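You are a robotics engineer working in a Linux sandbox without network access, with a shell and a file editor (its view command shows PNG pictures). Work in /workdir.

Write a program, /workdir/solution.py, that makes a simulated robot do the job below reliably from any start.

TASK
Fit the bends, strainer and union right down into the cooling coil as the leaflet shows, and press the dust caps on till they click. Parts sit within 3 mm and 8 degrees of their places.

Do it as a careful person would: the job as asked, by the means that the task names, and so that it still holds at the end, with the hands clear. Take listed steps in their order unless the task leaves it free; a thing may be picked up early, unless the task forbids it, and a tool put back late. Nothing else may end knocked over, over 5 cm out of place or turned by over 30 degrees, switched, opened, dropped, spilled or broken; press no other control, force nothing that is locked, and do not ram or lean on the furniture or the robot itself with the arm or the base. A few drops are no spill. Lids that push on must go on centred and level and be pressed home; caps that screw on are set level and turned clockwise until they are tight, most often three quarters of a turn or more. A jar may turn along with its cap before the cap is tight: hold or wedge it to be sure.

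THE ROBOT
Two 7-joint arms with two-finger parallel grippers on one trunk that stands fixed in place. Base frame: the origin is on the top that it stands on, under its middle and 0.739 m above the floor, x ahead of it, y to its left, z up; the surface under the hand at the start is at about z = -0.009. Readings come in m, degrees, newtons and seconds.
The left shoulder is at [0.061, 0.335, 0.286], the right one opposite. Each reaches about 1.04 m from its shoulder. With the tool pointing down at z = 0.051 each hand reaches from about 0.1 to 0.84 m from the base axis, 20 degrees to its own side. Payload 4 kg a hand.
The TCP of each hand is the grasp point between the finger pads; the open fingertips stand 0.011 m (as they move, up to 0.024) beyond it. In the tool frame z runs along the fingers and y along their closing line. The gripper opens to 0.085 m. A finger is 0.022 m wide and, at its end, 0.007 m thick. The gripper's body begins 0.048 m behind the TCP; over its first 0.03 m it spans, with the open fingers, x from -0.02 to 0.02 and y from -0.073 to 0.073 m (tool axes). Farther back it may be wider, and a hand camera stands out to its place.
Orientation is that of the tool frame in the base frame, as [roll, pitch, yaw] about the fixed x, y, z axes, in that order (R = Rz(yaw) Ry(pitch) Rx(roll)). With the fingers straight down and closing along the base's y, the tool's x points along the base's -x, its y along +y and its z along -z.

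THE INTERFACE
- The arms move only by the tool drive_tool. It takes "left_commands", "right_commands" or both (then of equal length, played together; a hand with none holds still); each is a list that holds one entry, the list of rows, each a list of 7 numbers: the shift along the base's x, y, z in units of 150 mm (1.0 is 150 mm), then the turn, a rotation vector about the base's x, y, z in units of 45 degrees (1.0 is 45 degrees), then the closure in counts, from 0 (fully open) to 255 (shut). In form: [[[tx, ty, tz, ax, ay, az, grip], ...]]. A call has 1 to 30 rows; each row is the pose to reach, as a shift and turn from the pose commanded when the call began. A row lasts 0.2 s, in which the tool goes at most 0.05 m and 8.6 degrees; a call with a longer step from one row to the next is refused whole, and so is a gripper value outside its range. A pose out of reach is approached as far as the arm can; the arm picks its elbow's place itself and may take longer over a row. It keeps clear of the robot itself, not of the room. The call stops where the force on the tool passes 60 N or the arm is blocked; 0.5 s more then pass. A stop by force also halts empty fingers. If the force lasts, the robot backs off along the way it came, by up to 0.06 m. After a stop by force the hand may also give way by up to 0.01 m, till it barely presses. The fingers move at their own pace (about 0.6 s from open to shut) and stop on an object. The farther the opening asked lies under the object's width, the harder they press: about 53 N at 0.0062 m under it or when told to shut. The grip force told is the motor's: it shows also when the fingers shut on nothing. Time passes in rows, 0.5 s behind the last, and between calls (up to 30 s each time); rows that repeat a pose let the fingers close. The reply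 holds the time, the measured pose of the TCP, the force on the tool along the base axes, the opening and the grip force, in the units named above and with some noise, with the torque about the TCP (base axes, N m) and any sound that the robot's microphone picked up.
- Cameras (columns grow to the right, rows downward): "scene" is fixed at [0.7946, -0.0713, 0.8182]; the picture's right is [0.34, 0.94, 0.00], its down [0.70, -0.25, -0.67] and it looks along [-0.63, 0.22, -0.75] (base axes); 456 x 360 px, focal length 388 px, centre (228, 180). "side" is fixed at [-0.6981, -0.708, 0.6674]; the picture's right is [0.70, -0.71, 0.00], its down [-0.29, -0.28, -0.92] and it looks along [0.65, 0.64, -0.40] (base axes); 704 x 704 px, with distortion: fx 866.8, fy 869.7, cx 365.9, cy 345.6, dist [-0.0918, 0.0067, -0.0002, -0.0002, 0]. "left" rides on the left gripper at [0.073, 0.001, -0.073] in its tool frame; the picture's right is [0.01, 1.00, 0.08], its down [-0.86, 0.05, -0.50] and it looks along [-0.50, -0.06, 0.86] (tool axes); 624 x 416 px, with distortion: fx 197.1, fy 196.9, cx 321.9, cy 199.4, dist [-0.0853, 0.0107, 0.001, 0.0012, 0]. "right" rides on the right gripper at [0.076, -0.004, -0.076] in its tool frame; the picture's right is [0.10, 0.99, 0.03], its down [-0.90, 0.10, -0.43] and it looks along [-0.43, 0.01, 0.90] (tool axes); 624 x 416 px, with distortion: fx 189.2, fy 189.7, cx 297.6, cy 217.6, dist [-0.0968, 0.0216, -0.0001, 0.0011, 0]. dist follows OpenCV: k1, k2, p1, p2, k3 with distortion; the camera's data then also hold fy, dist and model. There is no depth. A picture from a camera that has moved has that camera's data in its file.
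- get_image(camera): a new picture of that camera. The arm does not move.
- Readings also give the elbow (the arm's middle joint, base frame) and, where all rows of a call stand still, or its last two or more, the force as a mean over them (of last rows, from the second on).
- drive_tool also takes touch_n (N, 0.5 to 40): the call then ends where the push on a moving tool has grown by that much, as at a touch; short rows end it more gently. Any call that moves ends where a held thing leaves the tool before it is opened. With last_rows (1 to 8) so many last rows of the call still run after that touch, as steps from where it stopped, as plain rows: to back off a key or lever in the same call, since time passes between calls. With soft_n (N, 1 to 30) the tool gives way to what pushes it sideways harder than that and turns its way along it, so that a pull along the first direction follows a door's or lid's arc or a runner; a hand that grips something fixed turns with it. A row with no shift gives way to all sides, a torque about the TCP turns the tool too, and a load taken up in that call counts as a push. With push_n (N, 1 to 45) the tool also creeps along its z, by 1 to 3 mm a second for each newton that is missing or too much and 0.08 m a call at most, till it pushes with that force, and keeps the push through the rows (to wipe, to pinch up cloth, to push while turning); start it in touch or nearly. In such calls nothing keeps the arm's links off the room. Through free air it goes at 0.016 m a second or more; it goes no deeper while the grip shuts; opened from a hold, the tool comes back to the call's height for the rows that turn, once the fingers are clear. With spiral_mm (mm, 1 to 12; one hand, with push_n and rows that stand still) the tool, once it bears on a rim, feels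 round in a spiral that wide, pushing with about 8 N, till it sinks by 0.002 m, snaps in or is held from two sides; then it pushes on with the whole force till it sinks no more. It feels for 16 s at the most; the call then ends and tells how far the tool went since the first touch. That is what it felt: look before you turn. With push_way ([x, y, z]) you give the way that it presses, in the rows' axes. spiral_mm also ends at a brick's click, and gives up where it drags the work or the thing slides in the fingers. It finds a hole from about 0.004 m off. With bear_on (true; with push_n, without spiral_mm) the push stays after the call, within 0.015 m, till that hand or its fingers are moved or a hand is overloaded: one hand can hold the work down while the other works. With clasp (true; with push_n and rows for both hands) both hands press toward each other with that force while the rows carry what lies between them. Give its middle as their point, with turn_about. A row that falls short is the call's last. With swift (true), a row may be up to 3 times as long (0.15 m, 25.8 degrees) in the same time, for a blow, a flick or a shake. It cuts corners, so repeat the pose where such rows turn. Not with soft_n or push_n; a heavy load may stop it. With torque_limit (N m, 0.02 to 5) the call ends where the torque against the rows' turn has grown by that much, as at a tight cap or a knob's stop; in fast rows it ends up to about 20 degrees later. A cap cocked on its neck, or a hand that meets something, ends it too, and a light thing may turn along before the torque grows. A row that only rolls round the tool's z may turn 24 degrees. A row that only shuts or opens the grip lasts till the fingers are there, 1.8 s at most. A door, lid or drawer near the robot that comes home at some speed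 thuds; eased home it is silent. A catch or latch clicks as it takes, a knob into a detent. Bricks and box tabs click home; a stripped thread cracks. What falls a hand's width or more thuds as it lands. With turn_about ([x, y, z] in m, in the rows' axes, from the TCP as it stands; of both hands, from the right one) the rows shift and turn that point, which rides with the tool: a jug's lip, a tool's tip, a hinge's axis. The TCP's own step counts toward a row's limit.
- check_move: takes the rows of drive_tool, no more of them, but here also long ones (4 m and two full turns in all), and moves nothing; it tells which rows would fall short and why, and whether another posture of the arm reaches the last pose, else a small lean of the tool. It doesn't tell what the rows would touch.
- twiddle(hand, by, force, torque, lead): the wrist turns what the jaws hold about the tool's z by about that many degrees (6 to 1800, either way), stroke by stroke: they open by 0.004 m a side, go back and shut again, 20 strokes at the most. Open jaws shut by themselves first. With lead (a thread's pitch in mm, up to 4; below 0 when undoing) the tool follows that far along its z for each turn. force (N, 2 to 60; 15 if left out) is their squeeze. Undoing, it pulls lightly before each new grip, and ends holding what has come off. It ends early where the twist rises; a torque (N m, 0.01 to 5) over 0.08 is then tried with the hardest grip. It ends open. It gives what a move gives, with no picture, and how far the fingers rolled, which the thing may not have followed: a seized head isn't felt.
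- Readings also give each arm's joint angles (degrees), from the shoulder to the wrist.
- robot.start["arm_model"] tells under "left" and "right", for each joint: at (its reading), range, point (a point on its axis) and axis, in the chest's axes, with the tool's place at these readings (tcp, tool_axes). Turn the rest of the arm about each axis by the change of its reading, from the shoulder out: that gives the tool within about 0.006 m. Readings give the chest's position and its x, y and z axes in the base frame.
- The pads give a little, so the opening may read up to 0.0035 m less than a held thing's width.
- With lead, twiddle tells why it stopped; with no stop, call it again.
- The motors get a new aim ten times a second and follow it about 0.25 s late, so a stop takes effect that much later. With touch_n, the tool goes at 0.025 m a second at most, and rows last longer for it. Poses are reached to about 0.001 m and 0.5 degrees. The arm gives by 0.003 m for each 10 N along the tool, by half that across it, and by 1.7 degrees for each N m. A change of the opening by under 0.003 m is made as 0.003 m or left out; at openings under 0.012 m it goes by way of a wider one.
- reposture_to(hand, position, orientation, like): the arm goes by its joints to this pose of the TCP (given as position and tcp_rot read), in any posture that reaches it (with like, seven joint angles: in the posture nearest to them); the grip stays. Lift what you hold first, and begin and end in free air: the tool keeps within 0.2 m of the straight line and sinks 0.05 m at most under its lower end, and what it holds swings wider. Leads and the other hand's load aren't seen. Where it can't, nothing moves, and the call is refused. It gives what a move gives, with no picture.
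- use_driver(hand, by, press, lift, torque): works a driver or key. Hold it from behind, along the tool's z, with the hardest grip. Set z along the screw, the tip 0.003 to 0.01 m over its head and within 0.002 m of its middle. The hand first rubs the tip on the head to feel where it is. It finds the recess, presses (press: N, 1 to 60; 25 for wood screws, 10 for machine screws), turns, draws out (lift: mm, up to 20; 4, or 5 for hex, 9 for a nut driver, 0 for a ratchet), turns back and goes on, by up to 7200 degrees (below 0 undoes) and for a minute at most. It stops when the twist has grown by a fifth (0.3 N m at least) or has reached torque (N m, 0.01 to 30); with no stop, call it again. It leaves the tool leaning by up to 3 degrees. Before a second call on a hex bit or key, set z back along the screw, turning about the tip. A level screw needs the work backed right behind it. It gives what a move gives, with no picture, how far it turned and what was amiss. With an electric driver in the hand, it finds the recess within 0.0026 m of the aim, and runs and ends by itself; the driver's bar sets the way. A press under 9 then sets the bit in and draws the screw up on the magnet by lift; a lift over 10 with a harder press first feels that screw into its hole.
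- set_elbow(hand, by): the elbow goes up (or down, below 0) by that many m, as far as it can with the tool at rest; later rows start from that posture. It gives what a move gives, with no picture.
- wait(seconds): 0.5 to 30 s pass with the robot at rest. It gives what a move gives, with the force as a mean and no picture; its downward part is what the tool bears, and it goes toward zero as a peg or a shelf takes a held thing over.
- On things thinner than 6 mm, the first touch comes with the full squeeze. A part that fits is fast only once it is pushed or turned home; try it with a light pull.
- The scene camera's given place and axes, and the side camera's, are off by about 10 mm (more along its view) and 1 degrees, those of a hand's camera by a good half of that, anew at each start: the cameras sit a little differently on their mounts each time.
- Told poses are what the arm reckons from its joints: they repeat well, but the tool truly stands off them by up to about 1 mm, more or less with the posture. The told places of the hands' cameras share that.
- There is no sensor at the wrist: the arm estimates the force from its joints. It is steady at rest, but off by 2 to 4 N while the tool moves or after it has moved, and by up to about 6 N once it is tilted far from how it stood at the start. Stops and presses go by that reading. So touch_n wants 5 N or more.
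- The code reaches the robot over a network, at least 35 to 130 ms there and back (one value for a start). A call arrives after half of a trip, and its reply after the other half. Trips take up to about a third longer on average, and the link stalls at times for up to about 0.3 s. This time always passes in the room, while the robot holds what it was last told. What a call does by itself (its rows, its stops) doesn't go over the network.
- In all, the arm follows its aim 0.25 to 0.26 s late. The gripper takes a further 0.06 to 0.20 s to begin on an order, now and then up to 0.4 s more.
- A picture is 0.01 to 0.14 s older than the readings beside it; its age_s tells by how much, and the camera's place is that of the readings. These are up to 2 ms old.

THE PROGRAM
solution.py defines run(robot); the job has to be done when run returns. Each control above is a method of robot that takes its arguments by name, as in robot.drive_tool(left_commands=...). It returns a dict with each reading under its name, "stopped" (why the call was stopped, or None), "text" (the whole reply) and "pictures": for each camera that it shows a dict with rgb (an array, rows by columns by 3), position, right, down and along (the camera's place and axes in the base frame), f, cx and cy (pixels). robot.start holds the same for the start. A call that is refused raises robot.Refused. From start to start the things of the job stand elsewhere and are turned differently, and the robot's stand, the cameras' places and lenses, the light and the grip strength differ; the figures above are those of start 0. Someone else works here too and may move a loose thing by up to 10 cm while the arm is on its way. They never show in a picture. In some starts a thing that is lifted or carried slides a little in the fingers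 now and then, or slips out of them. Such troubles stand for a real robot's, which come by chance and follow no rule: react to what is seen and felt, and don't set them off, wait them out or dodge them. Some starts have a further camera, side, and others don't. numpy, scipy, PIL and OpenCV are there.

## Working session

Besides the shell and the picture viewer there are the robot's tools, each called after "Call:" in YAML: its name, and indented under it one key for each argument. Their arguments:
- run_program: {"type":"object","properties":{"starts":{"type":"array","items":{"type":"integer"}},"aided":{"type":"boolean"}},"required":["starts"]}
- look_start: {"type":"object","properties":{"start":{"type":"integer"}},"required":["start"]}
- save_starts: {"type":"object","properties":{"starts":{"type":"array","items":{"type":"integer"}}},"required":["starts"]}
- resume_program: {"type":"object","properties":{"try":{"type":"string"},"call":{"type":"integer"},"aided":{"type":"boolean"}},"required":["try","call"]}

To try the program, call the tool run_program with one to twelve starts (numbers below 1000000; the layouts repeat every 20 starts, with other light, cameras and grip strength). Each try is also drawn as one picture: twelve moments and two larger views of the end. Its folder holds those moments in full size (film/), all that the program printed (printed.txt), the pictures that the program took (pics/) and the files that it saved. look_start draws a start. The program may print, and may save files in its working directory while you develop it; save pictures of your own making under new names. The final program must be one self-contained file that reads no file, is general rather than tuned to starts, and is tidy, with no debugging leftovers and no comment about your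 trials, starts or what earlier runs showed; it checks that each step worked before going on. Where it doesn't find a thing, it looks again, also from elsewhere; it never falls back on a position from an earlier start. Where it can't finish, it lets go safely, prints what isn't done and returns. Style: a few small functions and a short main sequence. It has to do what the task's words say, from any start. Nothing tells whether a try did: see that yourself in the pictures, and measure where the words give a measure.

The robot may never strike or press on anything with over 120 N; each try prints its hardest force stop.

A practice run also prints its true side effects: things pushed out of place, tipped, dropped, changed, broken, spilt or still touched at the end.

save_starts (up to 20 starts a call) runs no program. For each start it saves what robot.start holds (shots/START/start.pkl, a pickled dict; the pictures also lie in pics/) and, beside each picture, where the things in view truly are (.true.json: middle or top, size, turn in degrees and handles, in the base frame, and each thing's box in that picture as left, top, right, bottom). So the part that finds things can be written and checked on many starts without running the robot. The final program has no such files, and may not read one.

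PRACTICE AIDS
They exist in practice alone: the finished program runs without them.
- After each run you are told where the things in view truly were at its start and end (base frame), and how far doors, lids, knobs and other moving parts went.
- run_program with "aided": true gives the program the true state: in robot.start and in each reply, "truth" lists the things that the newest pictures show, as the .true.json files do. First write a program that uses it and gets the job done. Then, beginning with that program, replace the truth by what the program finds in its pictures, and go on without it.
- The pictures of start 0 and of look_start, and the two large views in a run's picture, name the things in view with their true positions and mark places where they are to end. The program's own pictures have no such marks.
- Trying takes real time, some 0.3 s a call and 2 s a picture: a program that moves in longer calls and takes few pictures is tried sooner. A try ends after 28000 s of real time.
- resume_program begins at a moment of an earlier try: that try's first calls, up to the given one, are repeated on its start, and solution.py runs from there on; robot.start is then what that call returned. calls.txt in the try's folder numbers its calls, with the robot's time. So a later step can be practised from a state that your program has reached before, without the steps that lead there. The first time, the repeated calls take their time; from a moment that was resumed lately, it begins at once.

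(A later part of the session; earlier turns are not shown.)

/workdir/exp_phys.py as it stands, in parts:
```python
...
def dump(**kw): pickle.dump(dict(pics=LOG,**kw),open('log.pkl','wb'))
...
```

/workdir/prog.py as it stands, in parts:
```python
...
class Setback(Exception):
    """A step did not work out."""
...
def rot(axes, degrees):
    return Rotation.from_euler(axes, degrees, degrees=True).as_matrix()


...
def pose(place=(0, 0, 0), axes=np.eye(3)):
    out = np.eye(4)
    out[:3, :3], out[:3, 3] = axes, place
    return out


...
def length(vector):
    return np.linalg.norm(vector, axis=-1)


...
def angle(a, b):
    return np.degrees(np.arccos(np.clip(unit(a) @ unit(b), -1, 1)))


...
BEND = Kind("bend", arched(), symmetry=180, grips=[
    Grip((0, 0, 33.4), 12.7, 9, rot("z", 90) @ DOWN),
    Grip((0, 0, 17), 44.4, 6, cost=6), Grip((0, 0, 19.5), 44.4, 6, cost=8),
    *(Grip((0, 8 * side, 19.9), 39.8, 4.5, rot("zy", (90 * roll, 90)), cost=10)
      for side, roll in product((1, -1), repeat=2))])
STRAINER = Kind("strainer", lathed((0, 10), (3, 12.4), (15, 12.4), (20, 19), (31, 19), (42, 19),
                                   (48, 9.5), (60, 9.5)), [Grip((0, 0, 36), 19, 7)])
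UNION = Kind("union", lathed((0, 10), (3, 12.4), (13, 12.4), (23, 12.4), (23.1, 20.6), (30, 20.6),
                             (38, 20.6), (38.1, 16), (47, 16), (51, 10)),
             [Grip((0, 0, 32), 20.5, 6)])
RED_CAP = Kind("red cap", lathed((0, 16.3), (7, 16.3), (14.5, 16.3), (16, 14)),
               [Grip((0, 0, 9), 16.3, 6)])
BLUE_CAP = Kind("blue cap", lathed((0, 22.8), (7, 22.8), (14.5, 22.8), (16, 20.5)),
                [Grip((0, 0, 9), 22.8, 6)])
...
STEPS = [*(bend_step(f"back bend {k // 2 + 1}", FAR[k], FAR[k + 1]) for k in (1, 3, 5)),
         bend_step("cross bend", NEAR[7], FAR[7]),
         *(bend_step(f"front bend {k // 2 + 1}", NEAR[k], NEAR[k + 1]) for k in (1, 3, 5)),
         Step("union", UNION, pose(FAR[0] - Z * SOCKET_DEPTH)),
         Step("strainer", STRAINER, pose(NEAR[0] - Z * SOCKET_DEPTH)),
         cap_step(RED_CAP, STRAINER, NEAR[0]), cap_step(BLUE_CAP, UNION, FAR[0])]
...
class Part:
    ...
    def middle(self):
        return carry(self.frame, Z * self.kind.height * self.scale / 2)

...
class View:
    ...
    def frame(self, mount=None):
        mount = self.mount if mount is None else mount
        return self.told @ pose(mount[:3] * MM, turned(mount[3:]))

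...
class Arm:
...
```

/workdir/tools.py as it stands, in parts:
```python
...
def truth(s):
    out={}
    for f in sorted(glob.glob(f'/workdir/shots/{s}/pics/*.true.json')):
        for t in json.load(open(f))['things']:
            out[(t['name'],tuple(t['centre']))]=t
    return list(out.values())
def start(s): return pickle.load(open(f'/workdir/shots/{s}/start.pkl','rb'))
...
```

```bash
    raise Setback(f"no {step.kind.name} " + ("can be gripped" if parts else "is to be seen"))

EOF
cat > src/e_arm.py <<'EOF'

# ---------------------------------------------------------------- the arms

class Arm:
    def __init__(self, robot, name):
        self.robot, self.name, self.side = robot, name, 1 if name == "left" else -1
        self.other, self.load, self.parked, self.failed = None, None, False, []
        self.opening, self.mount = WIDE_OPEN, np.zeros(6)
        self.read(robot.start)
        camera = robot.start["pictures"][name]
        self.camera = carry(inverse(self.tool), camera["position"] - 0.012 * np.array(camera["along"]))

    def read(self, reply):
        own = {key[len(self.name) + 1:]: np.array(reply[key]) for key in reply if key.startswith(self.name)}
        self.tool = pose(own["position"], rot("xyz", own["tcp_rot"]))
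        self.force, self.width, self.joints = own["ft_force"], float(own["width"]), own["joint angles"]
        self.stopped = reply.get("stopped")
        self.clicked = any(row.startswith("heard") and ("snap" in row or "click" in row)
                           for row in reply.get("text", "").splitlines())

    def hand(self, width):
        return np.vstack([hand_balls(width), np.r_[self.camera, 0.025]])

    def balls(self):
        shoulder, elbow, wrist, _ = skeleton(self.side, self.joints)
        return np.vstack([rod(shoulder, elbow, 0.06), rod(elbow, wrist, 0.055),
                          placed(self.tool, self.hand(self.width))])

    def look(self):
        picture = self.robot.get_image(camera=self.name)["pictures"][self.name]
        fingers = hand_balls(self.width)
        fingers = placed(self.tool, fingers[fingers[:, 2] > -0.09])
        return View(picture, self.mount, np.vstack([fingers, STAND, self.other.balls()]))

    def drive(self, path, **options):
        """Run through these poses; stops early where the robot does."""
        count = round(255 * (1 - self.opening / WIDE_OPEN))
        start = self.tool
        for first in range(0, len(path), 30):
            rows = [[*((at[:3, 3] - start[:3, 3]) / 0.15).tolist(),
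                     *(turn_of(at @ inverse(start)) / 45).tolist(), count]
                    for at in path[first:first + 30]]
            self.read(self.robot.drive_tool(**{f"{self.name}_commands": [rows]}, **options))
            start = path[first + len(rows) - 1]
            if self.load and self.width < 5 * MM:
                self.load = None
                raise Setback("the part slipped out of the fingers")
            if self.stopped:
                break

    def move(self, *goals, step=0.04, **options):
        """Go straight from pose to pose; an unasked stop is a setback."""
        path = [at for a, b in zip([self.tool, *goals], goals) for at in line(a, b, step)]
        self.drive(path + path[-1:], **options)
        if not options and (self.stopped or length(self.tool[:3, 3] - goals[-1][:3, 3]) > 0.012):
            raise Setback(f"the {self.name} arm did not get through ({self.stopped})")

    def settle(self, goal):
        for _ in range(3):
            miss = inverse(self.tool) @ goal
            if length(miss[:3, 3]) > 0.3 * MM or length(turn_of(miss)) > 0.4:
                self.move(goal, goal)

    def set_fingers(self, opening):
        if opening != self.opening:
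            self.opening = opening
            self.drive([self.tool] * 4)

    def swing(self, goal):
        """Go by the joints, through free air, into the elbow-up posture at this pose."""
        try:
            self.read(self.robot.reposture_to(
                hand=self.name, position=goal[:3, 3].tolist(), like=posture(self.side, goal).tolist(),
                orientation=Rotation.from_matrix(goal[:3, :3]).as_euler("xyz", degrees=True).tolist()))
        except self.robot.Refused as refusal:
            raise Setback(f"the {self.name} arm cannot go there ({refusal})") from None

    def park(self):
        if not self.parked:
            if self.tool[2, 3] < 0.24:
                self.drive(line(self.tool, shifted(self.tool, Z * (0.27 - self.tool[2, 3]))))
            self.swing(pose((0.36, 0.5 * self.side, 0.45), rot("z", -60 * self.side) @ DOWN))
            self.parked = True

    def travel(self, bench, goal, without=None):
        """Go to a pose round all obstacles, with the other arm out of the way."""
        self.other.park()
        across = Room(self, bench, without).route(self.tool, goal, self.width, self.load)
        if not across:
            raise Setback(f"no free way for the {self.name} arm")
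        self.parked = False
        if self.load:
            self.move(*across, goal)
            return
        if across[0][2, 3] > self.tool[2, 3] + 2 * MM:
            self.move(across[0])
        self.swing(across[-1])
        if length(goal[:3, 3] - self.tool[:3, 3]) > 2 * MM:
            self.move(goal)

    def look_at(self, bench, target, heading, height):
        """A view of a point from about this heading and height; None where the arm has none."""
        for turn, higher in product((0, 20, -20), (0, 0.04)):
            axes = rot("z", heading + turn) @ DOWN
            back = 0.42 * (height + higher + 0.075) - 0.08
            tool = pose(target + axes[:, 0] * back + Z * (height + higher), axes)
            try:
                self.travel(bench, tool)
                return self.look()
            except Setback:
                continue
        return None

    def look_round(self, bench, looks):
        """Views for these (target, heading, height), taken in the order of the wrist's roll."""
        def roll(look):
            x, y, _ = look[0] - SHOULDER * (1, self.side, 1)
            return self.side * wrap(np.degrees(np.arctan2(y, x)) - look[1] - 180)

        self.set_fingers(WIDE_OPEN)
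        views = [self.look_at(bench, *look) for look in sorted(looks, key=roll, reverse=bool(self.joints[6] > 0))]
        return [view for view in views if view]

EOF
cat > src/f_job.py <<'EOF'

# ---------------------------------------------------------------- getting to know the bench

def find_bench(arm):
    arm.other.park()
    for x, y, z, heading in ((0.33, 0.02, 0.3, 0), (0.36, -0.08, 0.32, -20), (0.3, 0.12, 0.34, 0),
                             (0.3, 0.02, 0.32, -160)):
        arm.swing(pose((x, y, z), rot("z", heading) @ DOWN))
        bench = spot_coil(arm.look())
        if bench:
            return bench
    raise Setback("the coil is not to be seen")


def touch_rim(arm, bench):
    """The height of the sockets' rims, felt with the shut fingers."""
    axes = bench.frame[:3, :3] @ rot("z", 90 * arm.side) @ DOWN
    tool = pose(bench.point(FAR[3]) + Z * fingertip(0), axes)
    arm.set_fingers(0)
    arm.travel(bench, shifted(tool, Z * 0.015))
    arm.move(shifted(tool, -Z * 0.012), step=1.5 * MM, touch_n=6)
    height, touched = arm.tool[2, 3] - fingertip(0), arm.stopped
    arm.move(hover(tool))
    if not touched:
        raise Setback("the coil is not where it was seen")
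    return height


def calibrate(arm, bench):
    """Learn how the hand's camera truly sits, and where the coil stands, by sight and touch."""
    slack = [20, 20, 20, 4, 6, 10, 10, 10, 1, 1, 1]
    looks = [(bench.point((0, y, RIM)), heading * arm.side, height) for y, heading, height in (
        (-0.06, 5, 0.07), (0.06, 15, 0.16), (0, 90, 0.1), (0.05, 170, 0.07), (-0.05, 180, 0.16))]
    views = arm.look_round(bench, looks)
    if len(views) < 4 or not fit_coil(views, bench, slack, (24, 6, 0)):
        raise Setback(f"the {arm.name} camera does not show the coil clearly")
    bench.frame = shifted(bench.frame, Z * (touch_rim(arm, bench) - bench.point(Z * RIM)[2]))
    slack[2] = 0
    fit_coil(views, bench, slack, (6, 0))
    return views


def view_half(arm, bench):
    middle = bench.point((0, 0.25 * arm.side, 0))
    return arm.look_round(bench, [(middle, heading, 0.24) for heading in range(0, 360, 60)])


def survey(arms, bench):
    views = [view for arm in arms for view in view_half(arm, bench)]
    bench.loose = find_parts(views, bench)


# ---------------------------------------------------------------- moving the parts

def pick(plan, bench):
    arm, part = plan.arm, plan.part
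    arm.set_fingers(plan.opening)
    arm.travel(bench, hover(part.frame @ plan.hold))
    check_part(arm.look(), bench, part)
    take = part.frame @ plan.hold
    arm.settle(take @ pose(-Z * 0.025))
    arm.move(take, step=5 * MM, touch_n=10)
    if length(arm.tool[:3, 3] - take[:3, 3]) > 3 * MM:
        raise Setback(f"the fingers met something beside the {part.kind.name}")
    if not arm.stopped:
        arm.settle(take)
    miss = (inverse(take) @ arm.tool)[:3, 3] * (1, 0, 1)
    arm.set_fingers(0)
    if abs(arm.width + MM - plan.width) > 3 * MM:
        raise Setback(f"the fingers missed the {part.kind.name}")
    bench.loose.remove(part)
    arm.load = part.at(inverse(plan.hold @ pose(miss)))
    arm.move(shifted(arm.tool, Z * 0.025), step=0.01)


def let_go(arm):
    arm.load = None
    arm.set_fingers(arm.width + 7 * MM)
    arm.move(hover(arm.tool), step=0.02)


def set_down(plan, bench):
    arm = plan.arm
    put = plan.goal @ inverse(arm.load.frame)
    arm.travel(bench, shifted(put, Z * STAND_OFF))
    arm.settle(shifted(put, Z * 4 * MM))
    arm.move(put, step=MM, touch_n=5)
    let_go(arm)
    bench.loose.append(plan.part.at(plan.goal))


def press(arm, put, clicks):
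    """Push the held part down to its seat; tells whether it went home."""
    rest = arm.force
    arm.move(put, step=2 * MM, touch_n=8)
    clicked, home = arm.clicked, False
    for _ in range(25):
        short, push = arm.tool[2, 3] - put[2, 3], arm.force - rest
        home = clicked if clicks else short < 2 * MM and push[2] > 8
        if home or short < -5 * MM or push[2] > (15 if short > 6 * MM else 52):
            break
        arm.drive([shifted(arm.tool, push * (1, 1, 0) * 0.08 * MM - Z * 2 * MM)] * 2)
        clicked = clicked or arm.clicked
    if clicked:
        arm.drive([shifted(arm.tool, -Z * 2 * MM)] * 2)
    arm.drive([shifted(arm.tool, Z * max(arm.force[2] - rest[2] - 4, 0) * 0.4 * MM)] * 2)
    return home


def insert(plan, bench, step):
    arm = plan.arm
    twin = inverse(bench.seated(step).frame) @ plan.goal
    above = Z * (SOCKET_DEPTH + STAND_OFF)
    arm.travel(bench, shifted(plan.goal @ inverse(arm.load.frame), above))
    view = arm.look()
    covers = [part.balls() for part in bench.fitted() + [arm.load.at(arm.tool @ arm.load.frame)]]
    fit_coil([view], bench, [2, 2, 0, 0.3] + [0] * 7, (6, 0), covers)
    put = bench.seated(step).frame @ twin @ inverse(arm.load.frame)
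    for aside in (0, 2, -2, 4, -4):
        aim = shifted(put, unit(np.cross(put[:3, 1], Z)) * aside * MM)
        arm.settle(shifted(aim, Z * (SOCKET_DEPTH + 4 * MM)))
        if press(arm, aim, step.clicks):
            let_go(arm)
            arm.look()
            return
        arm.move(shifted(aim, above))
    raise Setback(f"the {step.kind.name} does not go home")


def recover(arms, bench):
    for arm in arms:
        if arm.load:
            raise SystemExit("holding")
        if not arm.parked:
            let_go(arm)


def fit(arms, bench, step):
    for _ in range(5):
        plan = None
        try:
            plan, final = plan_step(arms, bench, step)
            pick(plan, bench)
            if final:
                insert(plan, bench, step)
                bench.done.append(step)
                return
            set_down(plan, bench)
        except Setback as setback:
            print(f"{step.name}: {setback}")
            if plan:
                plan.arm.failed.append(plan.part.frame @ plan.hold)
            recover(arms, bench)
            survey(arms, bench)
    raise Setback(step.name)


def run(robot):
    arms = right, left = Arm(robot, "right"), Arm(robot, "left")
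    right.other, left.other = left, right
    try:
        bench = find_bench(right)
        views = []
        for arm in arms:
            calibrate(arm, bench)
            views += view_half(arm, bench)
        bench.loose = find_parts(views, bench)
        for step in STEPS:
            fit(arms, bench, step)
    except Setback as setback:
        print("Not done:", setback)
    for arm in arms:
        arm.park()
EOF
cat > build.py <<'EOF'
import sys,glob
src=''.join(open(f).read() for f in sorted(glob.glob('/workdir/src/*.py')))
open('/workdir/prog.py','w').write(src)
for extra in sys.argv[1:]: src+='\n\n'+open('/workdir/'+extra).read()
open('/workdir/solution.py','w').write(src)
print(len(src.splitlines()),'lines')
EOF
cat > t_plan.py <<'EOF'
from tools import *
import prog,time,sys
from prog import *
KIND={'bend':BEND,'strainer':STRAINER,'union':UNION,'red dust':RED_CAP,'blue dust':BLUE_CAP}
class R: pass
def world(s):
    T=truth(s); r=R(); r.start=start(s); g=lambda n:[t for t in T if n in t['name']]
    c=g('small cool')[0]; k=g('job board')[0]['size'][0]/.68
    b=Bench(pose([*c['centre'][:2],c['foot_top_z'][0]],rot('z',c['yaw']+90)),k)
    t=g('basket')[0]; l=carry(inverse(b.frame),t['centre']); b.basket=(l[1]-t['size'][1]/2,t['foot_top_z'][1]-b.frame[2,3])
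    t=g('leaflet')[0]; l=carry(inverse(b.frame),t['centre']); b.leaflet=(l[0]-.0965,l[1],t['yaw']-c['yaw'])
    for n,kind in KIND.items():
        for t in g(n):
            A=rot('z',t['yaw']+90)@rot('y',90 if t['tilt']>60 else 0)
            p=Part(kind,pose(np.array(t['centre'])-A[:,2]*kind.height*k/2,A),k); p.t=t
            lo=p.skin()[...,2].min()-b.frame[2,3]; p.frame[2,3]+=min([0,-.012*k,.014*k],key=lambda z:abs(z-lo))-lo
            if 8<t['tilt']<60: continue
            b.loose.append(p)
    arms=Arm(r,'right'),Arm(r,'left'); arms[0].other,arms[1].other=arms[::-1]
    for a in arms:
        a.tool=pose((0.36,0.5*a.side,0.45),rot('z',-60*a.side)@DOWN); a.joints=posture(a.side,a.tool); a.parked=True
    return arms,b
if __name__=='__main__':
  for s in range(20):
    arms,b=world(s); out=[]; t0=time.time()
    for step in STEPS:
        for _ in range(3):
            try: p,final=plan_step(arms,b,step)
            except Setback as e: out.append('\n   FAIL %s %s'%(e,[(q.t['centre'],q.t['yaw'],q.t['tilt']) for q in b.loose if q.kind is step.kind])); break
            out.append('%s%s%.0f/%.0f,%.0f'%(p.arm.name[0],'' if final else '*',p.cost,angle((p.part.frame@p.hold)[:3,2],-Z),angle((p.goal@p.hold)[:3,2],-Z)))
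            p.arm.parked=False; p.arm.other.parked=True
            b.loose.remove(p.part)
            if final: b.done.append(step); break
            q=p.part.at(p.goal); q.t=p.part.t; b.loose.append(q)
    print(s,'%.0fs'%(time.time()-t0),' '.join(out),flush=True)
EOF
python3 build.py && python3 t_plan.py
```

```text
884 lines
0 7s r1/0,0 r1/0,0 r1/0,0 l23/45,45 r3/0,0 r2/0,0 r2/0,0 l2/0,0 l2/0,0 l5/0,0 l5/0,0
1 11s r1/0,0 r1/0,0 r1/0,0 r2/0,0 r2/0,0 r*13/0,0 r*22/45,45 r2/0,0 r*20/15,15 r*22/45,45 r2/0,0 r1/0,0 r1/0,0 l6/0,0 l5/0,0
2 6s r2/15,15 r7/0,0 r1/0,0 r2/0,0 r2/0,0 r2/0,0 l3/0,0 l1/0,0 l2/0,0 l5/0,0 l5/0,0
3 7s r2/0,0 r2/15,15 r1/0,0 r3/15,15 r2/0,0 l3/0,0 
   FAIL no bend is to be seen [] l1/0,0 l1/0,0 l5/0,0 l5/0,0
4 7s r4/30,30 r1/0,0 r2/15,15 r2/0,0 l3/0,0 l2/0,0 l2/0,0 l1/0,0 l2/0,0 l8/0,0 l4/0,0
5 6s r1/0,0 r1/0,0 l1/0,0 r3/0,0 r2/0,0 r2/0,0 r2/0,0 r1/0,0 r1/0,0 l5/0,0 l5/0,0
6 7s r2/15,15 r1/0,0 r1/0,0 r2/0,0 r2/0,0 l3/0,0 r*15/0,0 l*23/45,45 l2/0,0 l1/0,0 l2/0,0 l14/30,60 l6/0,0
7 5s r1/0,0 r1/0,0 r1/0,0 r2/0,0 r2/0,0 r2/0,0 l3/0,0 r2/0,0 r2/0,0 r5/0,0 r6/0,0
8 6s r1/0,0 r0/0,0 r1/0,0 r2/0,0 r2/0,0 r2/0,0 r2/0,0 r1/0,0 r1/0,0 l6/0,0 l5/0,0
9 6s r1/0,0 r1/15,15 r1/0,0 r2/0,0 r2/0,0 r2/0,0 r2/0,0 r1/0,0 r1/0,0 r5/0,0 l6/0,0
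10 5s r1/0,0 r1/0,0 r1/0,0 r2/0,0 r2/0,0 r2/0,0 l2/0,0 l1/0,0 r2/0,0 l14/30,60 l7/0,0
11 39s r2/15,15 r1/0,0 r1/0,0 r2/0,0 r1/0,0 r13/15,15 r2/15,15 r2/15,15 r1/0,0 l5/0,0 l7/0,0
12 5s r1/0,0 r1/0,0 r1/0,0 r2/0,0 r2/0,0 r2/0,0 
   FAIL no bend is to be seen [] r1/0,0 r2/0,0 l5/0,0 l5/0,0
13 6s r1/0,0 r1/0,0 r1/0,0 r2/0,0 r2/0,0 r2/0,0 l3/0,0 l1/0,0 l2/0,0 l5/0,0 l5/0,0
14 16s r4/15,15 r1/0,0 r2/15,15 r2/0,0 r2/0,0 l3/0,0 r*15/15,15 r2/0,0 r2/15,15 r2/0,0 l5/0,0 l5/0,0
15 8s l1/0,0 l1/0,0 r2/0,0 r2/0,0 r2/0,0 r2/0,0 r2/0,0 r1/0,0 r1/0,0 l6/0,0 l5/0,0
16 9s r2/15,15 l1/0,0 l1/0,0 l1/0,0 l1/0,0 l2/0,0 r*15/0,0 r*21/45,45 r2/15,15 r1/0,0 r1/0,0 l5/0,0 l5/0,0
17 8s r2/15,15 r1/0,0 r1/0,0 r3/15,15 r2/0,0 l3/0,0 
   FAIL no bend can be gripped [([0.141, 0.37, 0.003], -98.0, 91)] l1/0,0 l1/0,0 l9/15,15 l5/0,0
18 6s r1/0,0 r1/0,0 r1/0,0 r2/0,0 r2/0,0 r2/0,0 r2/0,0 r2/15,15 r1/0,0 l5/0,0 l5/0,0
19 9s r2/15,15 l20/45,45 r3/15,15 l2/0,0 l3/15,15 l2/0,0 
   FAIL no bend is to be seen [] l1/0,0 l1/0,0 l5/0,0 l5/0,0
```

```bash
cd /workdir
cat > dev.py <<'EOF'
# ======== dev logging
import builtins, pickle, sys, time, copy, traceback
np.set_printoptions(precision=4, suppress=True, linewidth=220)
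_F = open('out.txt', 'w'); _LOG = []; _T = {'truth': None, 'time': 0}
def note(*a): builtins.print(*a, file=_F, flush=True)
def print(*a): builtins.print(*a); note('!!', *a)
def _who():
    f = sys._getframe(2); n = []
    while f and f.f_code.co_name != 'run':
        if f.f_code.co_name[0] not in '<_': n.append(f.f_code.co_name)
        f = f.f_back
    return '.'.join(n[::-1])
_read = Arm.read
def _read2(s, reply):
    _read(s, reply); _T['time'] = reply['time']; _T['n'] = _T.get('n', -2) + 1
    extra = [l for l in reply.get('text', '').split('\n') if not l.startswith(('time', 'left', 'right', 'chest'))]
    note('  #%d %.1f' % (_T['n'], reply['time']), s.name[0], _who(), (s.tool[:3, 3] * 1000).round(1), 'f', s.force, 'w', s.width, 'q', s.joints.round().astype(int), extra or '')
Arm.read = _read2
def _bench_state():
    f = sys._getframe(1)
    while f:
        b = f.f_locals.get('bench')
        if isinstance(b, Bench):
            return dict(frame=b.frame.copy(), scale=b.scale, basket=b.basket, leaflet=b.leaflet, done=[STEPS.index(s) for s in b.done], loose=[(p.kind.name, p.frame.copy()) for p in b.loose])
        f = f.f_back
_look = Arm.look
def _look2(s):
    v = _look(s); _T['n'] += 1
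    _LOG.append(dict(picture=v.picture, mount=s.mount, balls=v.robot_balls, tool=s.tool.copy(), width=s.width, hand=s.name, who=_who(), truth=_T['truth'], time=_T['time'],
                     bench=_bench_state(), load=s.load and (s.load.kind.name, s.load.frame.copy())))
    note('  #%d picture %d' % (_T['n'], len(_LOG) - 1), _who())
    return v
Arm.look = _look2
_plan_step = plan_step
def plan_step(arms, bench, step):
    t = time.time(); p, final = _plan_step(arms, bench, step)
    note('PLAN', step.name, p.arm.name, 'final' if final else 'staging', 'cost %.1f lean %.0f %.0f' % (p.cost, angle((p.part.frame @ p.hold)[:3, 2], -Z), angle((p.goal @ p.hold)[:3, 2], -Z)), p.part.middle(), 'w', round(p.width, 4), '%.1fs' % (time.time() - t))
    return p, final
class _Robot:
    def __init__(s, r): s._r = r
    def __getattr__(s, n): return getattr(s._r, n)
    def get_image(s, **k):
        o = s._r.get_image(**k); _T['truth'] = o.get('truth'); return o
_run = run
def run(robot):
    _T['start'] = robot.start.get('truth'); _T['robot'] = robot; t = time.time()
    try: _run(_Robot(robot))
    except BaseException: note(traceback.format_exc()); builtins.print(traceback.format_exc()[-400:])
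    finally:
        note('END real %.0f s' % (time.time() - t))
        pickle.dump(dict(views=_LOG, truth=_T['start']), open('log.pkl', 'wb'))
EOF
cat > dev_truth.py <<'EOF'
_KIND = {'bend': BEND, 'strainer': STRAINER, 'union': UNION, 'red dust': RED_CAP, 'blue dust': BLUE_CAP}
def _parts(T, bench):
    out = []
    for n, kind in _KIND.items():
        for t in T:
            if n in t['name'] and t['tilt'] < 8 and t['centre'][2] < .08:
                A = rot('z', t['yaw'] + 90)
                p = Part(kind, pose(np.array(t['centre']) - Z * kind.height * bench.scale / 2, A), bench.scale)
                lo = p.frame[2, 3] - bench.frame[2, 3]
                p.frame[2, 3] += min([0, -.012 * bench.scale, .014 * bench.scale], key=lambda z: abs(z - lo)) - lo
                if all(length(p.middle() - q.middle()) > .008 for q in out): out.append(p)
    return out
def find_parts(views, bench):
    return _parts([t for v in _LOG[::-1][:18] for t in v['truth']], bench)
def check_part(view, bench, part):
    near = [p for p in _parts(_T['truth'], bench) if p.kind is part.kind and length(p.middle() - part.middle()) < .003]
    if not near: raise Setback('moved')
EOF
python3 build.py dev.py dev_truth.py
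```

```text
956 lines
```

Call:
run_program:
  starts: [2,8]
  aided: true

```text
start 2: the program ran to its end; ended at 895 s after 435 calls; force stops 0; side effects: none; picture: runs/008_start2/film.png
truly, at the start (base frame, m): copper return bend middle [0.163, 0.248, 0.02], turned -73.0 degrees; copper return bend middle [0.167, 0.112, 0.02], turned -86.0 degrees; copper return bend middle [0.246, 0.27, 0.02], turned 90.0 degrees; copper return bend middle [0.245, 0.201, 0.02], turned -91.0 degrees; copper return bend middle [0.292, 0.27, 0.02], turned 89.0 degrees; copper return bend middle [0.291, 0.2, 0.02], turned 89.0 degrees; copper return bend middle [0.347, 0.297, 0.02], turned 58.0 degrees; copper inlet strainer middle [0.317, -0.275, 0.029], turned -179.0 degrees; brass outlet union middle [0.267, -0.201, 0.025], turned -170.0 degrees; red dust cap middle [0.156, -0.173, 0.009], turned -167.0 degrees; blue dust cap middle [0.196, -0.315, 0.009], turned -116.0 degrees; small cooling coil middle [0.251, 0.0, 0.048], turned -91.0 degrees; blue shirt middle [0.278, 0.481, 0.038], its own corners (two of the hem, then the upper outer ends) [[0.285, 0.387, -0.002], [0.26, 0.492, -0.004], [0.406, 0.399, 0.006], [0.218, 0.413, -0.004]], the middle of its top edge [0.312, 0.591, -0.001], 12% lying open; coil leaflet middle [0.547, -0.097, 0.123], turned -91.0 degrees; washing basket middle [0.301, 0.489, 0.036], turned -1.0 degrees; coil job board middle [0.279, 0.0, 0.002], turned -91.0 degrees
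truly, at the end (base frame, m): copper return bend middle [0.265, 0.052, 0.104], turned -91.0 degrees; copper return bend middle [0.238, -0.051, 0.104], turned -91.0 degrees; copper return bend middle [0.264, -0.008, 0.104], turned 89.0 degrees; copper return bend middle [0.263, -0.067, 0.104], turned -91.0 degrees; copper return bend middle [0.25, -0.103, 0.104], turned 149.0 degrees; copper return bend middle [0.24, 0.067, 0.104], turned 89.0 degrees; copper return bend middle [0.239, 0.008, 0.104], turned 89.0 degrees; copper inlet strainer middle [0.317, -0.275, 0.029], turned -179.0 degrees; brass outlet union middle [0.267, -0.201, 0.025], turned -170.0 degrees; red dust cap middle [0.156, -0.173, 0.009], turned -167.0 degrees; blue dust cap middle [0.196, -0.315, 0.009], turned -116.0 degrees; blue shirt middle [0.278, 0.481, 0.038], its own corners (two of the hem, then the upper outer ends) [[0.285, 0.387, -0.002], [0.26, 0.492, -0.004], [0.406, 0.399, 0.006], [0.218, 0.413, -0.004]], the middle of its top edge [0.312, 0.591, -0.001], 12% lying open; washing basket middle [0.301, 0.489, 0.036], turned -1.0 degrees
front bend 3: no bend can be gripped
union: moved
union: moved
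union: moved
union: moved
union: moved
Not done: union

start 8: the program ran to its end; ended at 730 s after 411 calls; force stops 0; side effects: none; picture: runs/008_start8/film.png
truly, at the start (base frame, m): copper return bend middle [0.194, 0.234, 0.022], turned 94.0 degrees; copper return bend middle [0.146, 0.184, 0.022], turned 107.0 degrees; copper return bend middle [0.24, 0.237, 0.022], turned 94.0 degrees; copper return bend middle [0.245, 0.167, 0.022], turned 94.0 degrees; copper return bend middle [0.286, 0.24, 0.022], turned 94.0 degrees; copper return bend middle [0.291, 0.17, 0.022], turned 94.0 degrees; copper return bend middle [0.333, 0.243, 0.022], turned 94.0 degrees; copper inlet strainer middle [0.299, -0.229, 0.031], turned 67.0 degrees; brass outlet union middle [0.319, -0.376, 0.016], turned -130.0 degrees; red dust cap middle [0.184, -0.265, 0.01], turned -7.0 degrees; blue dust cap middle [0.225, -0.312, 0.01], turned 154.0 degrees; small cooling coil middle [0.267, -0.031, 0.049], turned -86.0 degrees; coil leaflet middle [0.572, -0.062, 0.125], turned -87.0 degrees; coil job board middle [0.295, -0.029, 0.004], turned -86.0 degrees; blue shirt middle [0.255, 0.451, 0.039], its own corners (two of the hem, then the upper outer ends) [[0.27, 0.358, -0.001], [0.236, 0.46, -0.003], [0.39, 0.379, 0.008], [0.201, 0.378, -0.003]], the middle of its top edge [0.28, 0.563, 0.001], 12% lying open; washing basket middle [0.277, 0.461, 0.034], turned 4.0 degrees
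truly, at the end (base frame, m): copper return bend middle [0.276, 0.021, 0.105], turned 94.0 degrees; copper return bend middle [0.28, -0.038, 0.105], turned 94.0 degrees; copper return bend middle [0.285, -0.097, 0.105], turned 94.0 degrees; copper return bend middle [0.274, -0.134, 0.105], turned -26.0 degrees; copper return bend middle [0.25, 0.034, 0.105], turned 93.0 degrees; copper return bend middle [0.254, -0.025, 0.105], turned 94.0 degrees; copper return bend middle [0.258, -0.083, 0.105], turned 94.0 degrees; copper inlet strainer middle [0.247, 0.078, 0.114], turned 93.0 degrees; brass outlet union middle [0.273, 0.065, 0.11], turned -147.0 degrees; red dust cap middle [0.247, 0.078, 0.141], turned -12.0 degrees; blue dust cap middle [0.273, 0.065, 0.133], turned -173.0 degrees; blue shirt middle [0.255, 0.451, 0.039], its own corners (two of the hem, then the upper outer ends) [[0.27, 0.358, -0.001], [0.236, 0.46, -0.003], [0.39, 0.379, 0.008], [0.201, 0.378, -0.003]], the middle of its top edge [0.28, 0.563, 0.001], 12% lying open; washing basket middle [0.277, 0.461, 0.034], turned 4.0 degrees
red cap on the strainer: no free way for the left arm
red cap on the strainer: no free way for the left arm
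```

```bash
cd /workdir; grep -E "PLAN|!!|END|\['" runs/008_start2/out.txt | cut -c1-260; grep -E "PLAN|!!|END" runs/008_start8/out.txt; sed -n 1,125p runs/008_start8/out.txt | cut -c1-200 | grep -v "travel.move"
```

```text
PLAN back bend 1 left final cost 5.0 lean 30 30 [0.163  0.248  0.0198] w 0.0118 0.2s
PLAN back bend 2 left final cost 16.3 lean 15 15 [0.246  0.27   0.0198] w 0.0413 0.8s
PLAN back bend 3 left final cost 2.3 lean 15 15 [0.245  0.201  0.0198] w 0.0118 0.5s
PLAN cross bend left final cost 2.7 lean 15 15 [0.292  0.27   0.0198] w 0.0118 0.6s
PLAN front bend 1 left final cost 1.7 lean 0 0 [0.291  0.2    0.0198] w 0.0118 0.7s
PLAN front bend 2 left final cost 2.9 lean 15 15 [0.347  0.297  0.0198] w 0.0118 0.7s
!! front bend 3: no bend can be gripped
PLAN front bend 3 right final cost 12.9 lean 0 0 [0.167  0.112  0.0198] w 0.0413 1.2s
PLAN union right final cost 2.1 lean 15 15 [ 0.267  -0.201   0.0251] w 0.0191 0.5s
!! union: moved
PLAN union left final cost 1.2 lean 0 0 [ 0.267  -0.201   0.0251] w 0.0191 0.6s
!! union: moved
PLAN union left final cost 1.2 lean 0 0 [ 0.267  -0.201   0.0251] w 0.0191 0.5s
!! union: moved
PLAN union left final cost 1.2 lean 0 0 [ 0.267  -0.201   0.0251] w 0.0191 0.6s
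!! union: moved
PLAN union left final cost 1.4 lean 0 0 [ 0.267  -0.201   0.0251] w 0.0191 0.7s
!! union: moved
!! Not done: union
END real 784 s
PLAN back bend 1 left final cost 7.2 lean 30 30 [0.194  0.234  0.0209] w 0.0118 0.3s
PLAN back bend 2 left final cost 2.9 lean 30 30 [0.146  0.184  0.0209] w 0.0118 0.1s
PLAN back bend 3 left final cost 1.8 lean 15 15 [0.24   0.237  0.0209] w 0.0118 0.2s
PLAN cross bend left final cost 3.5 lean 15 15 [0.245  0.167  0.0209] w 0.0118 0.1s
PLAN front bend 1 left final cost 2.7 lean 15 15 [0.286  0.24   0.0209] w 0.0118 0.2s
PLAN front bend 2 left final cost 1.8 lean 0 0 [0.291  0.17   0.0209] w 0.0118 0.1s
PLAN front bend 3 left final cost 2.0 lean 0 0 [0.333  0.243  0.0209] w 0.0118 0.2s
PLAN union left final cost 1.9 lean 15 15 [ 0.319 -0.376  0.015] w 0.019 1.2s
PLAN strainer left final cost 1.6 lean 0 0 [ 0.299  -0.229   0.0303] w 0.0176 0.7s
PLAN red cap on the strainer left final cost 4.8 lean 0 0 [ 0.184  -0.265   0.0099] w 0.0151 1.5s
!! red cap on the strainer: no free way for the left arm
PLAN red cap on the strainer left final cost 4.8 lean 0 0 [ 0.184  -0.265   0.0099] w 0.0151 1.8s
!! red cap on the strainer: no free way for the left arm
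PLAN red cap on the strainer left final cost 4.8 lean 0 0 [ 0.184  -0.265   0.0099] w 0.0151 1.7s
PLAN blue cap on the union left final cost 5.4 lean 0 0 [ 0.225  -0.312   0.0099] w 0.0211 1.4s
END real 722 s
  #-1 0.0 r  [ 359.8 -109.3  392. ] f [-0.2 -0.1  0.2] w 0.0852 q [ 16   9 -24  82   4  90 140] 
  #0 0.0 l  [488.  238.2 308.3] f [-0.1 -0.1  0. ] w 0.0852 q [-26  30 -62  83  26  83 144] 
  #1 12.5 l find_bench.park.swing [360.  499.8 449.6] f [-0.5  0.1  1.1] w 0.0852 q [-30   5   0  75   0 100 -90] 
  #2 14.7 r find_bench.swing [330.   20.1 300. ] f [4.5 0.1 0.9] w 0.0852 q [ 50  19  -3  85   1  76 127] 
  #3 picture 0 find_bench
  #4 17.8 r calibrate.look_round.look_at.travel.swing [289.  -89.2 170. ] f [2.5 1.7 1. ] w 0.0852 q [ 44  14  -3 119   1  47 128] 
  #5 picture 1 calibrate.look_round.look_at
  #6 20.0 r calibrate.look_round.look_at.travel.swing [244.   27.9 260.1] f [ 2.2 -0.9 -1.9] w 0.0852 q [ 62  15   0  97   0  67 102] 
  #7 picture 2 calibrate.look_round.look_at
  #8 24.2 r calibrate.look_round.look_at.travel.swing [266.3 -38.6 200.3] f [0.9 0.8 0.2] w 0.0852 q [ 57  14   3 112  -1  54  37] 
  #9 picture 3 calibrate.look_round.look_at
  #10 29.4 r calibrate.look_round.look_at.travel.swing [244.4  10.6 170. ] f [3.4 0.2 3.6] w 0.0852 q [ 62  20   1 110  -1  50 -51] 
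  #11 picture 4 calibrate.look_round.look_at
  #12 30.9 r calibrate.look_round.look_at.travel.swing [288.3 -78.5 259.9] f [2.5 1.3 0.3] w 0.0852 q [ 48   7   1 108   0  65 -47] 
  #13 picture 5 calibrate.look_round.look_at
  #14 33.2 r calibrate.touch_rim.set_fingers.drive [287.8 -78.  259.8] f [ 1.1  1.3 -0.2] w 0.0 q [ 48   8   1 108   0  65 -48] 
  #15 38.4 r calibrate.touch_rim.travel.swing [279.1 -24.1 149.5] f [1.8 0.3 1.8] w 0.0 q [ 54  21   0 113   0  46  39] 
  #17 42.9 r calibrate.touch_rim.move.drive [279.  -23.1 119.6] f [ 3.2 -0.8  1.6] w 0.0 q [ 54  24   0 116   0  40  38] ["stopped in row 15 (right hand): the force on the tool changed by as much as w
  #18 44.1 r calibrate.touch_rim.move.drive [278.8 -23.5 171.9] f [ 2.6  0.9 -1.5] w 0.0 q [ 54  19  -1 112   1  50  38] 
  #19 46.2 r view_half.look_round.set_fingers.drive [278.7 -23.5 171.6] f [ 2.1  0.4 -1.9] w 0.0852 q [ 54  19  -1 112   1  50  39] 
  #20 52.9 r view_half.look_round.look_at.travel.swing [ 228.7 -262.5  242.6] f [ 2.7 -0.2  0.7] w 0.0852 q [ 25 -14   3 131   1  63 157] 
  #21 picture 6 view_half.look_round.look_at
  #22 57.1 r view_half.look_round.look_at.travel.swing [ 255.6 -217.2  242.7] f [ 0.4 -0.7  1.1] w 0.0852 q [ 26  -7  -3 126   0  61  91] 
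  #23 picture 7 view_half.look_round.look_at
  #24 60.7 r view_half.look_round.look_at.travel.swing [ 307.6 -216.6  242.5] f [-0.2 -0.6  0.2] w 0.0852 q [ 21   0  -3 119   0  61  36] 
  #25 picture 8 view_half.look_round.look_at
  #26 64.0 r view_half.look_round.look_at.travel.swing [ 333.2 -262.4  242.6] f [ 0.8  0.8 -0.4] w 0.0852 q [ 16   1   2 118   0  61 -14] 
  #27 picture 9 view_half.look_round.look_at
  #28 67.4 r view_half.look_round.look_at.travel.swing [ 307.5 -307.3  242.7] f [ 2.9 -0.1 -0.1] w 0.0852 q [ 10  -4   4 123   0  61 -66] 
  #29 picture 10 view_half.look_round.look_at
  #30 71.2 r view_half.look_round.look_at.travel.swing [ 255.2 -307.6  243. ] f [4.6 0.4 1.3] w 0.0852 q [   3  -11   -2  129   -1   62 -125] 
  #31 picture 11 view_half.look_round.look_at
  #32 74.4 r calibrate.look_round.look_at.travel.park.swing [ 359.6 -500.5  450.4] f [ 2.4  2.  -1.8] w 0.0852 q [-28   5   2  75   0 100 -90] 
  #33 79.3 l calibrate.look_round.look_at.travel.swing [288.2 -77.9 254.8] f [-0.5  0.1  1.6] w 0.0852 q [ 60  24  -1  86   1  70 -61] 
  #34 picture 12 calibrate.look_round.look_at
  #35 81.4 l calibrate.look_round.look_at.travel.swing [245.4  17.8 165.3] f [-0.8 -0.8  0.4] w 0.0852 q [ 58  18  -2 114   1  48 -50] 
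  #36 picture 13 calibrate.look_round.look_at
  #37 86.2 l calibrate.look_round.look_at.travel.swing [266.6 -25.2 194.8] f [-0.5  1.3  0.3] w 0.0852 q [ 58  21  -2 103   1  57  29] 
  #38 picture 14 calibrate.look_round.look_at
  #39 90.8 l calibrate.look_round.look_at.travel.swing [245.6  19.2 255.2] f [-0.6  0.2  0.4] w 0.0852 q [ 54  11  -6 105   1  64 105] 
  #40 picture 15 calibrate.look_round.look_at
  #41 92.5 l calibrate.look_round.look_at.travel.swing [289.7 -85.5 164.9] f [-0.9 -0.1  1.8] w 0.0852 q [ 59  31  -3  93   2  56 112] 
  #42 picture 16 calibrate.look_round.look_at
  #43 94.7 l calibrate.touch_rim.set_fingers.drive [289.7 -85.1 165.2] f [-0.9 -0.2  1.8] w 0.0 q [ 59  30  -3  93   2  56 112] 
  #44 99.8 l calibrate.touch_rim.travel.swing [279.2 -23.  150. ] f [-1.1  0.3  0.3] w 0.0 q [ 58  25   0 106   0  49  28] 
  #46 104.5 l calibrate.touch_rim.move.drive [279.5 -23.  119.6] f [-0.9  0.   1.3] w 0.0 q [ 57  28  -1 108   0  44  28] ["stopped in row 16 (left hand): the force on the tool changed by as much as w
  #47 105.6 l calibrate.touch_rim.move.drive [279.1 -22.5 172.2] f [-0.5  0.4 -0.3] w 0.0 q [ 57  23  -1 104   1  52  27] 
  #48 107.7 l view_half.look_round.set_fingers.drive [279.1 -22.6 171.9] f [-0.5  0.3 -0.2] w 0.0849 q [ 57  23  -1 104   1  52  27] 
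  #49 114.0 l view_half.look_round.look_at.travel.swing [201.2 200.8 242.5] f [-1.   0.1  1.4] w 0.0849 q [ 42 -12   0 130   0  62 138] 
  #50 picture 17 view_half.look_round.look_at
  #51 118.0 l view_half.look_round.look_at.travel.swing [227.  154.8 242.7] f [-1.8  1.7  2.1] w 0.0849 q [ 40  -4  -6 124   0  61  75] 
  #52 picture 18 view_half.look_round.look_at
  #53 121.5 l view_half.look_round.look_at.travel.swing [279.3 154.7 242.5] f [-0.6  1.   1.9] w 0.0849 q [ 34   1  -4 118   0  60  22] 
  #54 picture 19 view_half.look_round.look_at
  #55 124.8 l view_half.look_round.look_at.travel.swing [305.1 200.  242.2] f [-1.8 -0.7  0.6] w 0.0849 q [ 29   0   1 119   0  60 -28] 
  #56 picture 20 view_half.look_round.look_at
  #57 128.2 l view_half.look_round.look_at.travel.swing [279.2 245.3 242.7] f [0.  0.1 0. ] w 0.0849 q [ 22  -6   2 125   0  61 -81] 
  #58 picture 21 view_half.look_round.look_at
  #59 132.3 l view_half.look_round.look_at.travel.swing [227.  245.3 243.1] f [-0.8  0.6  0.2] w 0.0849 q [  23  -13   -3  130   -1   63 -145] 
  #60 picture 22 view_half.look_round.look_at
PLAN back bend 1 left final cost 7.2 lean 30 30 [0.194  0.234  0.0209] w 0.0118 0.3s
  #61 134.7 l fit.pick.set_fingers.drive [227.1 245.2 243. ] f [-0.7  0.7  0.2] w 0.0255 q [  23  -13   -3  130   -1   63 -145] 
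  #62 143.4 l fit.pick.travel.swing [196.  204.6 124.9] f [-0.7 -0.3 -0.2] w 0.0255 q [ 61  24  -2 128  15  57  12] 
  #64 picture 23 fit.pick
  #65 145.6 l fit.pick.settle.move.drive [195.1 217.5  77.6] f [-0.4 -0.5 -0.5] w 0.0255 q [ 60  31  -1 133  17  46  10] 
  #66 146.7 l fit.pick.settle.move.drive [195.4 217.3  77.3] f [-0.9 -0.1  0.5] w 0.0255 q [ 60  31  -1 133  17  46  10] 
  #67 148.5 l fit.pick.move.drive [194.2 229.6  55.7] f [-1.1 -1.2  0.5] w 0.0255 q [ 61  34   1 136  20  39   7] 
  #68 149.6 l fit.pick.settle.move.drive [194.3 229.6  55.6] f [-0.4 -0.6  1.3] w 0.0255 q [ 60  34   1 135  20  40   8] 
  #69 151.4 l fit.pick.set_fingers.drive [194.3 229.5  55.6] f [-0.4 -0.6  1.5] w 0.0108 q [ 60  34   1 135  20  40   8] 
  #70 152.8 l fit.pick.move.drive [194.4 229.7  81.1] f [0.8 0.2 0.4] w 0.0108 q [ 60  30   0 134  18  45  10] 
  #72 picture 24 fit.insert
  #73 157.4 l fit.insert.settle.move.drive [276.5  17.4 152.9] f [-1.2  0.   1.4] w 0.0108 q [63 40 -2 88 12 81 17] 
  #74 158.8 l fit.insert.settle.move.drive [276.2  16.4 153.1] f [-0.6 -0.1  0.9] w 0.0108 q [62 40 -2 87 12 82 17] 
  #75 159.9 l fit.insert.settle.move.drive [277.   17.  152.7] f [-1.1 -1.2 -0.1] w 0.0108 q [63 40 -2 87 12 82 17] 
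  #76 162.1 l fit.insert.press.move.drive [276.9  16.8 139.3] f [-0.6 -1.   0.4] w 0.0108 q [63 41 -2 88 13 80 16] 
  #77 163.0 l fit.insert.press.drive [276.8  16.7 139. ] f [-1.3  0.   4.6] w 0.0108 q [63 41 -2 88 13 80 16] 
  #78 164.0 l fit.insert.press.drive [276.8  16.7 139. ] f [-1.7  0.7  8.2] w 0.0108 q [63 41 -2 88 13 80 16] 
  #79 164.9 l fit.insert.press.drive [276.8  16.7 139. ] f [-1.3  0.3  5.7] w 0.0108 q [63 41 -2 88 13 80 16] 
  #80 167.1 l fit.insert.let_go.set_fingers.drive [276.8  16.7 139. ] f [-0.9 -0.6  0.8] w 0.018 q [63 41 -2 88 13 80 16] 
  #81 168.5 l fit.insert.let_go.move.drive [277.7  -8.8 180.5] f [ 0.4  0.2 -1. ] w 0.018 q [64 40 -3 80 12 88 17] 
  #82 picture 25 fit.insert
PLAN back bend 2 left final cost 2.9 lean 30 30 [0.146  0.184  0.0209] w 0.0118 0.1s
  #83 170.2 l fit.pick.set_fingers.drive [278.1  -8.  180.7] f [ 0.8  0.1 -0.7] w 0.0261 q [64 40 -3 80 12 88 17] 
  #84 172.7 l fit.pick.travel.swing [155.1 152.3 175. ] f [ 0.5 -0.7 -1.1] w 0.0261 q [ 65  21  -2 118   4  71   4] 
  #86 picture 26 fit.pick
  #87 175.2 l fit.pick.settle.move.drive [152.5 165.3  69.5] f [-1.2 -0.3 -0.7] w 0.0261 q [ 64  34  -2 126   6  50   2] 
  #88 176.4 l fit.pick.settle.move.drive [152.  163.8  68.4] f [-0.7  0.7  0. ] w 0.0261 q [ 64  34  -2 126   6  49   2] 
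  #89 177.6 l fit.pick.settle.move.drive [151.8 163.5  69.6] f [-0.6  0.1 -0.7] w 0.0261 q [ 65  34  -2 126   6  50   1] 
  #90 179.5 l fit.pick.move.drive [148.4 176.7  47.3] f [-0.6 -0.9  0.7] w 0.0261 q [ 64  37  -2 129   6  44   1] 
  #91 180.7 l fit.pick.settle.move.drive [149.2 176.2  47.4] f [-0.9 -0.7  1.1] w 0.0261 q [ 65  37  -2 129   7  43   1] 
  #92 181.8 l fit.pick.settle.move.drive [147.9 175.9  47.4] f [ 0.3 -0.1  1.6] w 0.0261 q [ 66  38   0 129   5  44   2] 
  #93 183.0 l fit.pick.settle.move.drive [148.2 176.6  48. ] f [-1.  -1.5  1.1] w 0.0261 q [ 65  37  -1 129   6  44   2] 
  #94 184.9 l fit.pick.set_fingers.drive [148.2 176.6  47.9] f [-0.9 -1.5  1.2] w 0.0108 q [ 65  37  -1 129   6  44   2] 
  #95 186.3 l fit.pick.move.drive [148.2 176.2  73. ] f [-0.6 -0.6 -0.4] w 0.0108 q [ 65  33  -1 128   5  49   3] 
  #97 picture 27 fit.insert
  #98 191.1 l fit.insert.settle.move.drive [280.9 -45.6 145.3] f [-0.6 -0.8 -0.1] w 0.0108 q [65 47 -2 74 11 88 16] 
  #99 192.3 l fit.insert.settle.move.drive [281.  -45.6 145.1] f [-1.5 -1.7 -0.7] w 0.0108 q [65 47 -2 74 11 88 16] 
  #100 193.4 l fit.insert.settle.move.drive [281.  -45.7 145.2] f [-1.4 -1.7 -0.6] w 0.0108 q [65 47 -2 74 11 88 16] 
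  #101 195.6 l fit.insert.press.move.drive [280.1 -45.6 132.5] f [-3.2 -1.3  2.3] w 0.0108 q [65 48 -2 74 11 86 16] 
  #102 196.6 l fit.insert.press.drive [279.9 -45.5 131.7] f [-2.6 -2.6  4.6] w 0.0108 q [65 48 -2 74 11 86 16] 
  #103 197.5 l fit.insert.press.drive [279.9 -45.6 131.6] f [-2.7 -2.6  8.1] w 0.0108 q [65 48 -2 74 11 87 16] 
  #104 198.5 l fit.insert.press.drive [279.9 -45.6 131.6] f [-2.6 -2.4  6.3] w 0.0108 q [65 48 -2 74 11 86 16] 
  #105 200.4 l fit.insert.let_go.set_fingers.drive [279.9 -45.6 131.6] f [-0.3 -1.2  1.3] w 0.018 q [65 48 -2 74 11 86 16] 
  #106 201.8 l fit.insert.let_go.move.drive [282.  -70.1 173.2] f [-1.   0.1 -1.2] w 0.018 q [66 48 -2 66 11 95 16] 
  #107 picture 28 fit.insert
PLAN back bend 3 left final cost 1.8 lean 15 15 [0.24   0.237  0.0209] w 0.0118 0.2s
  #108 203.6 l fit.pick.set_fingers.drive [282.  -70.  173.1] f [-0.8  0.  -1.2] w 0.0261 q [66 48 -2 66 11 95 16] 
  #109 212.6 l fit.pick.travel.swing [240.9 219.9 175.3] f [-2.1 -1.   0.7] w 0.0261 q [  49    7    4  130   11   55 -146] 
  #111 picture 29 fit.pick
  #112 214.9 l fit.pick.settle.move.drive [241.4 226.2  73.6] f [-0.7 -1.9 -0.7] w 0.0261 q [  46   23    2  139   18   30 -154] 
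  #113 216.1 l fit.pick.settle.move.drive [240.  226.3  72.6] f [ 0.1 -0.4  0.2] w 0.0261 q [  47   23    3  139   18   30 -155] 
  #114 217.2 l fit.pick.settle.move.drive [240.  226.1  73.6] f [ 0.3  0.6 -0.1] w 0.0261 q [  47   23    3  139   18   30 -155] 
  #115 219.2 l fit.pick.move.drive [241.4 233.2  49.7] f [-0.7  1.  -0.1] w 0.0261 q [  47   28    5  141   20   24 -155] 
  #116 220.4 l fit.pick.settle.move.drive [240.1 232.7  48.6] f [-0.3  1.   0. ] w 0.0261 q [  47   28    5  141   20   23 -156] 
  #117 221.5 l fit.pick.settle.move.drive [240.  232.9  49.7] f [ 0.5  0.1 -0.7] w 0.0261 q [  47   28    5  142   20   23 -156] 
  #118 222.7 l fit.pick.settle.move.drive [240.  232.8  48.7] f [-0.1 -0.3  0.6] w 0.0261 q [  48   28    5  141   20   23 -156] 
  #119 224.4 l fit.pick.set_fingers.drive [240.  232.8  48.7] f [0.2 0.  0.8] w 0.0108 q [  48   28    5  141   20   23 -156] 
  #120 225.8 l fit.pick.move.drive [240.2 232.7  73.9] f [-0.2 -1.   0.3] w 0.0108 q [  47   23    4  140   18   30 -154] 
```

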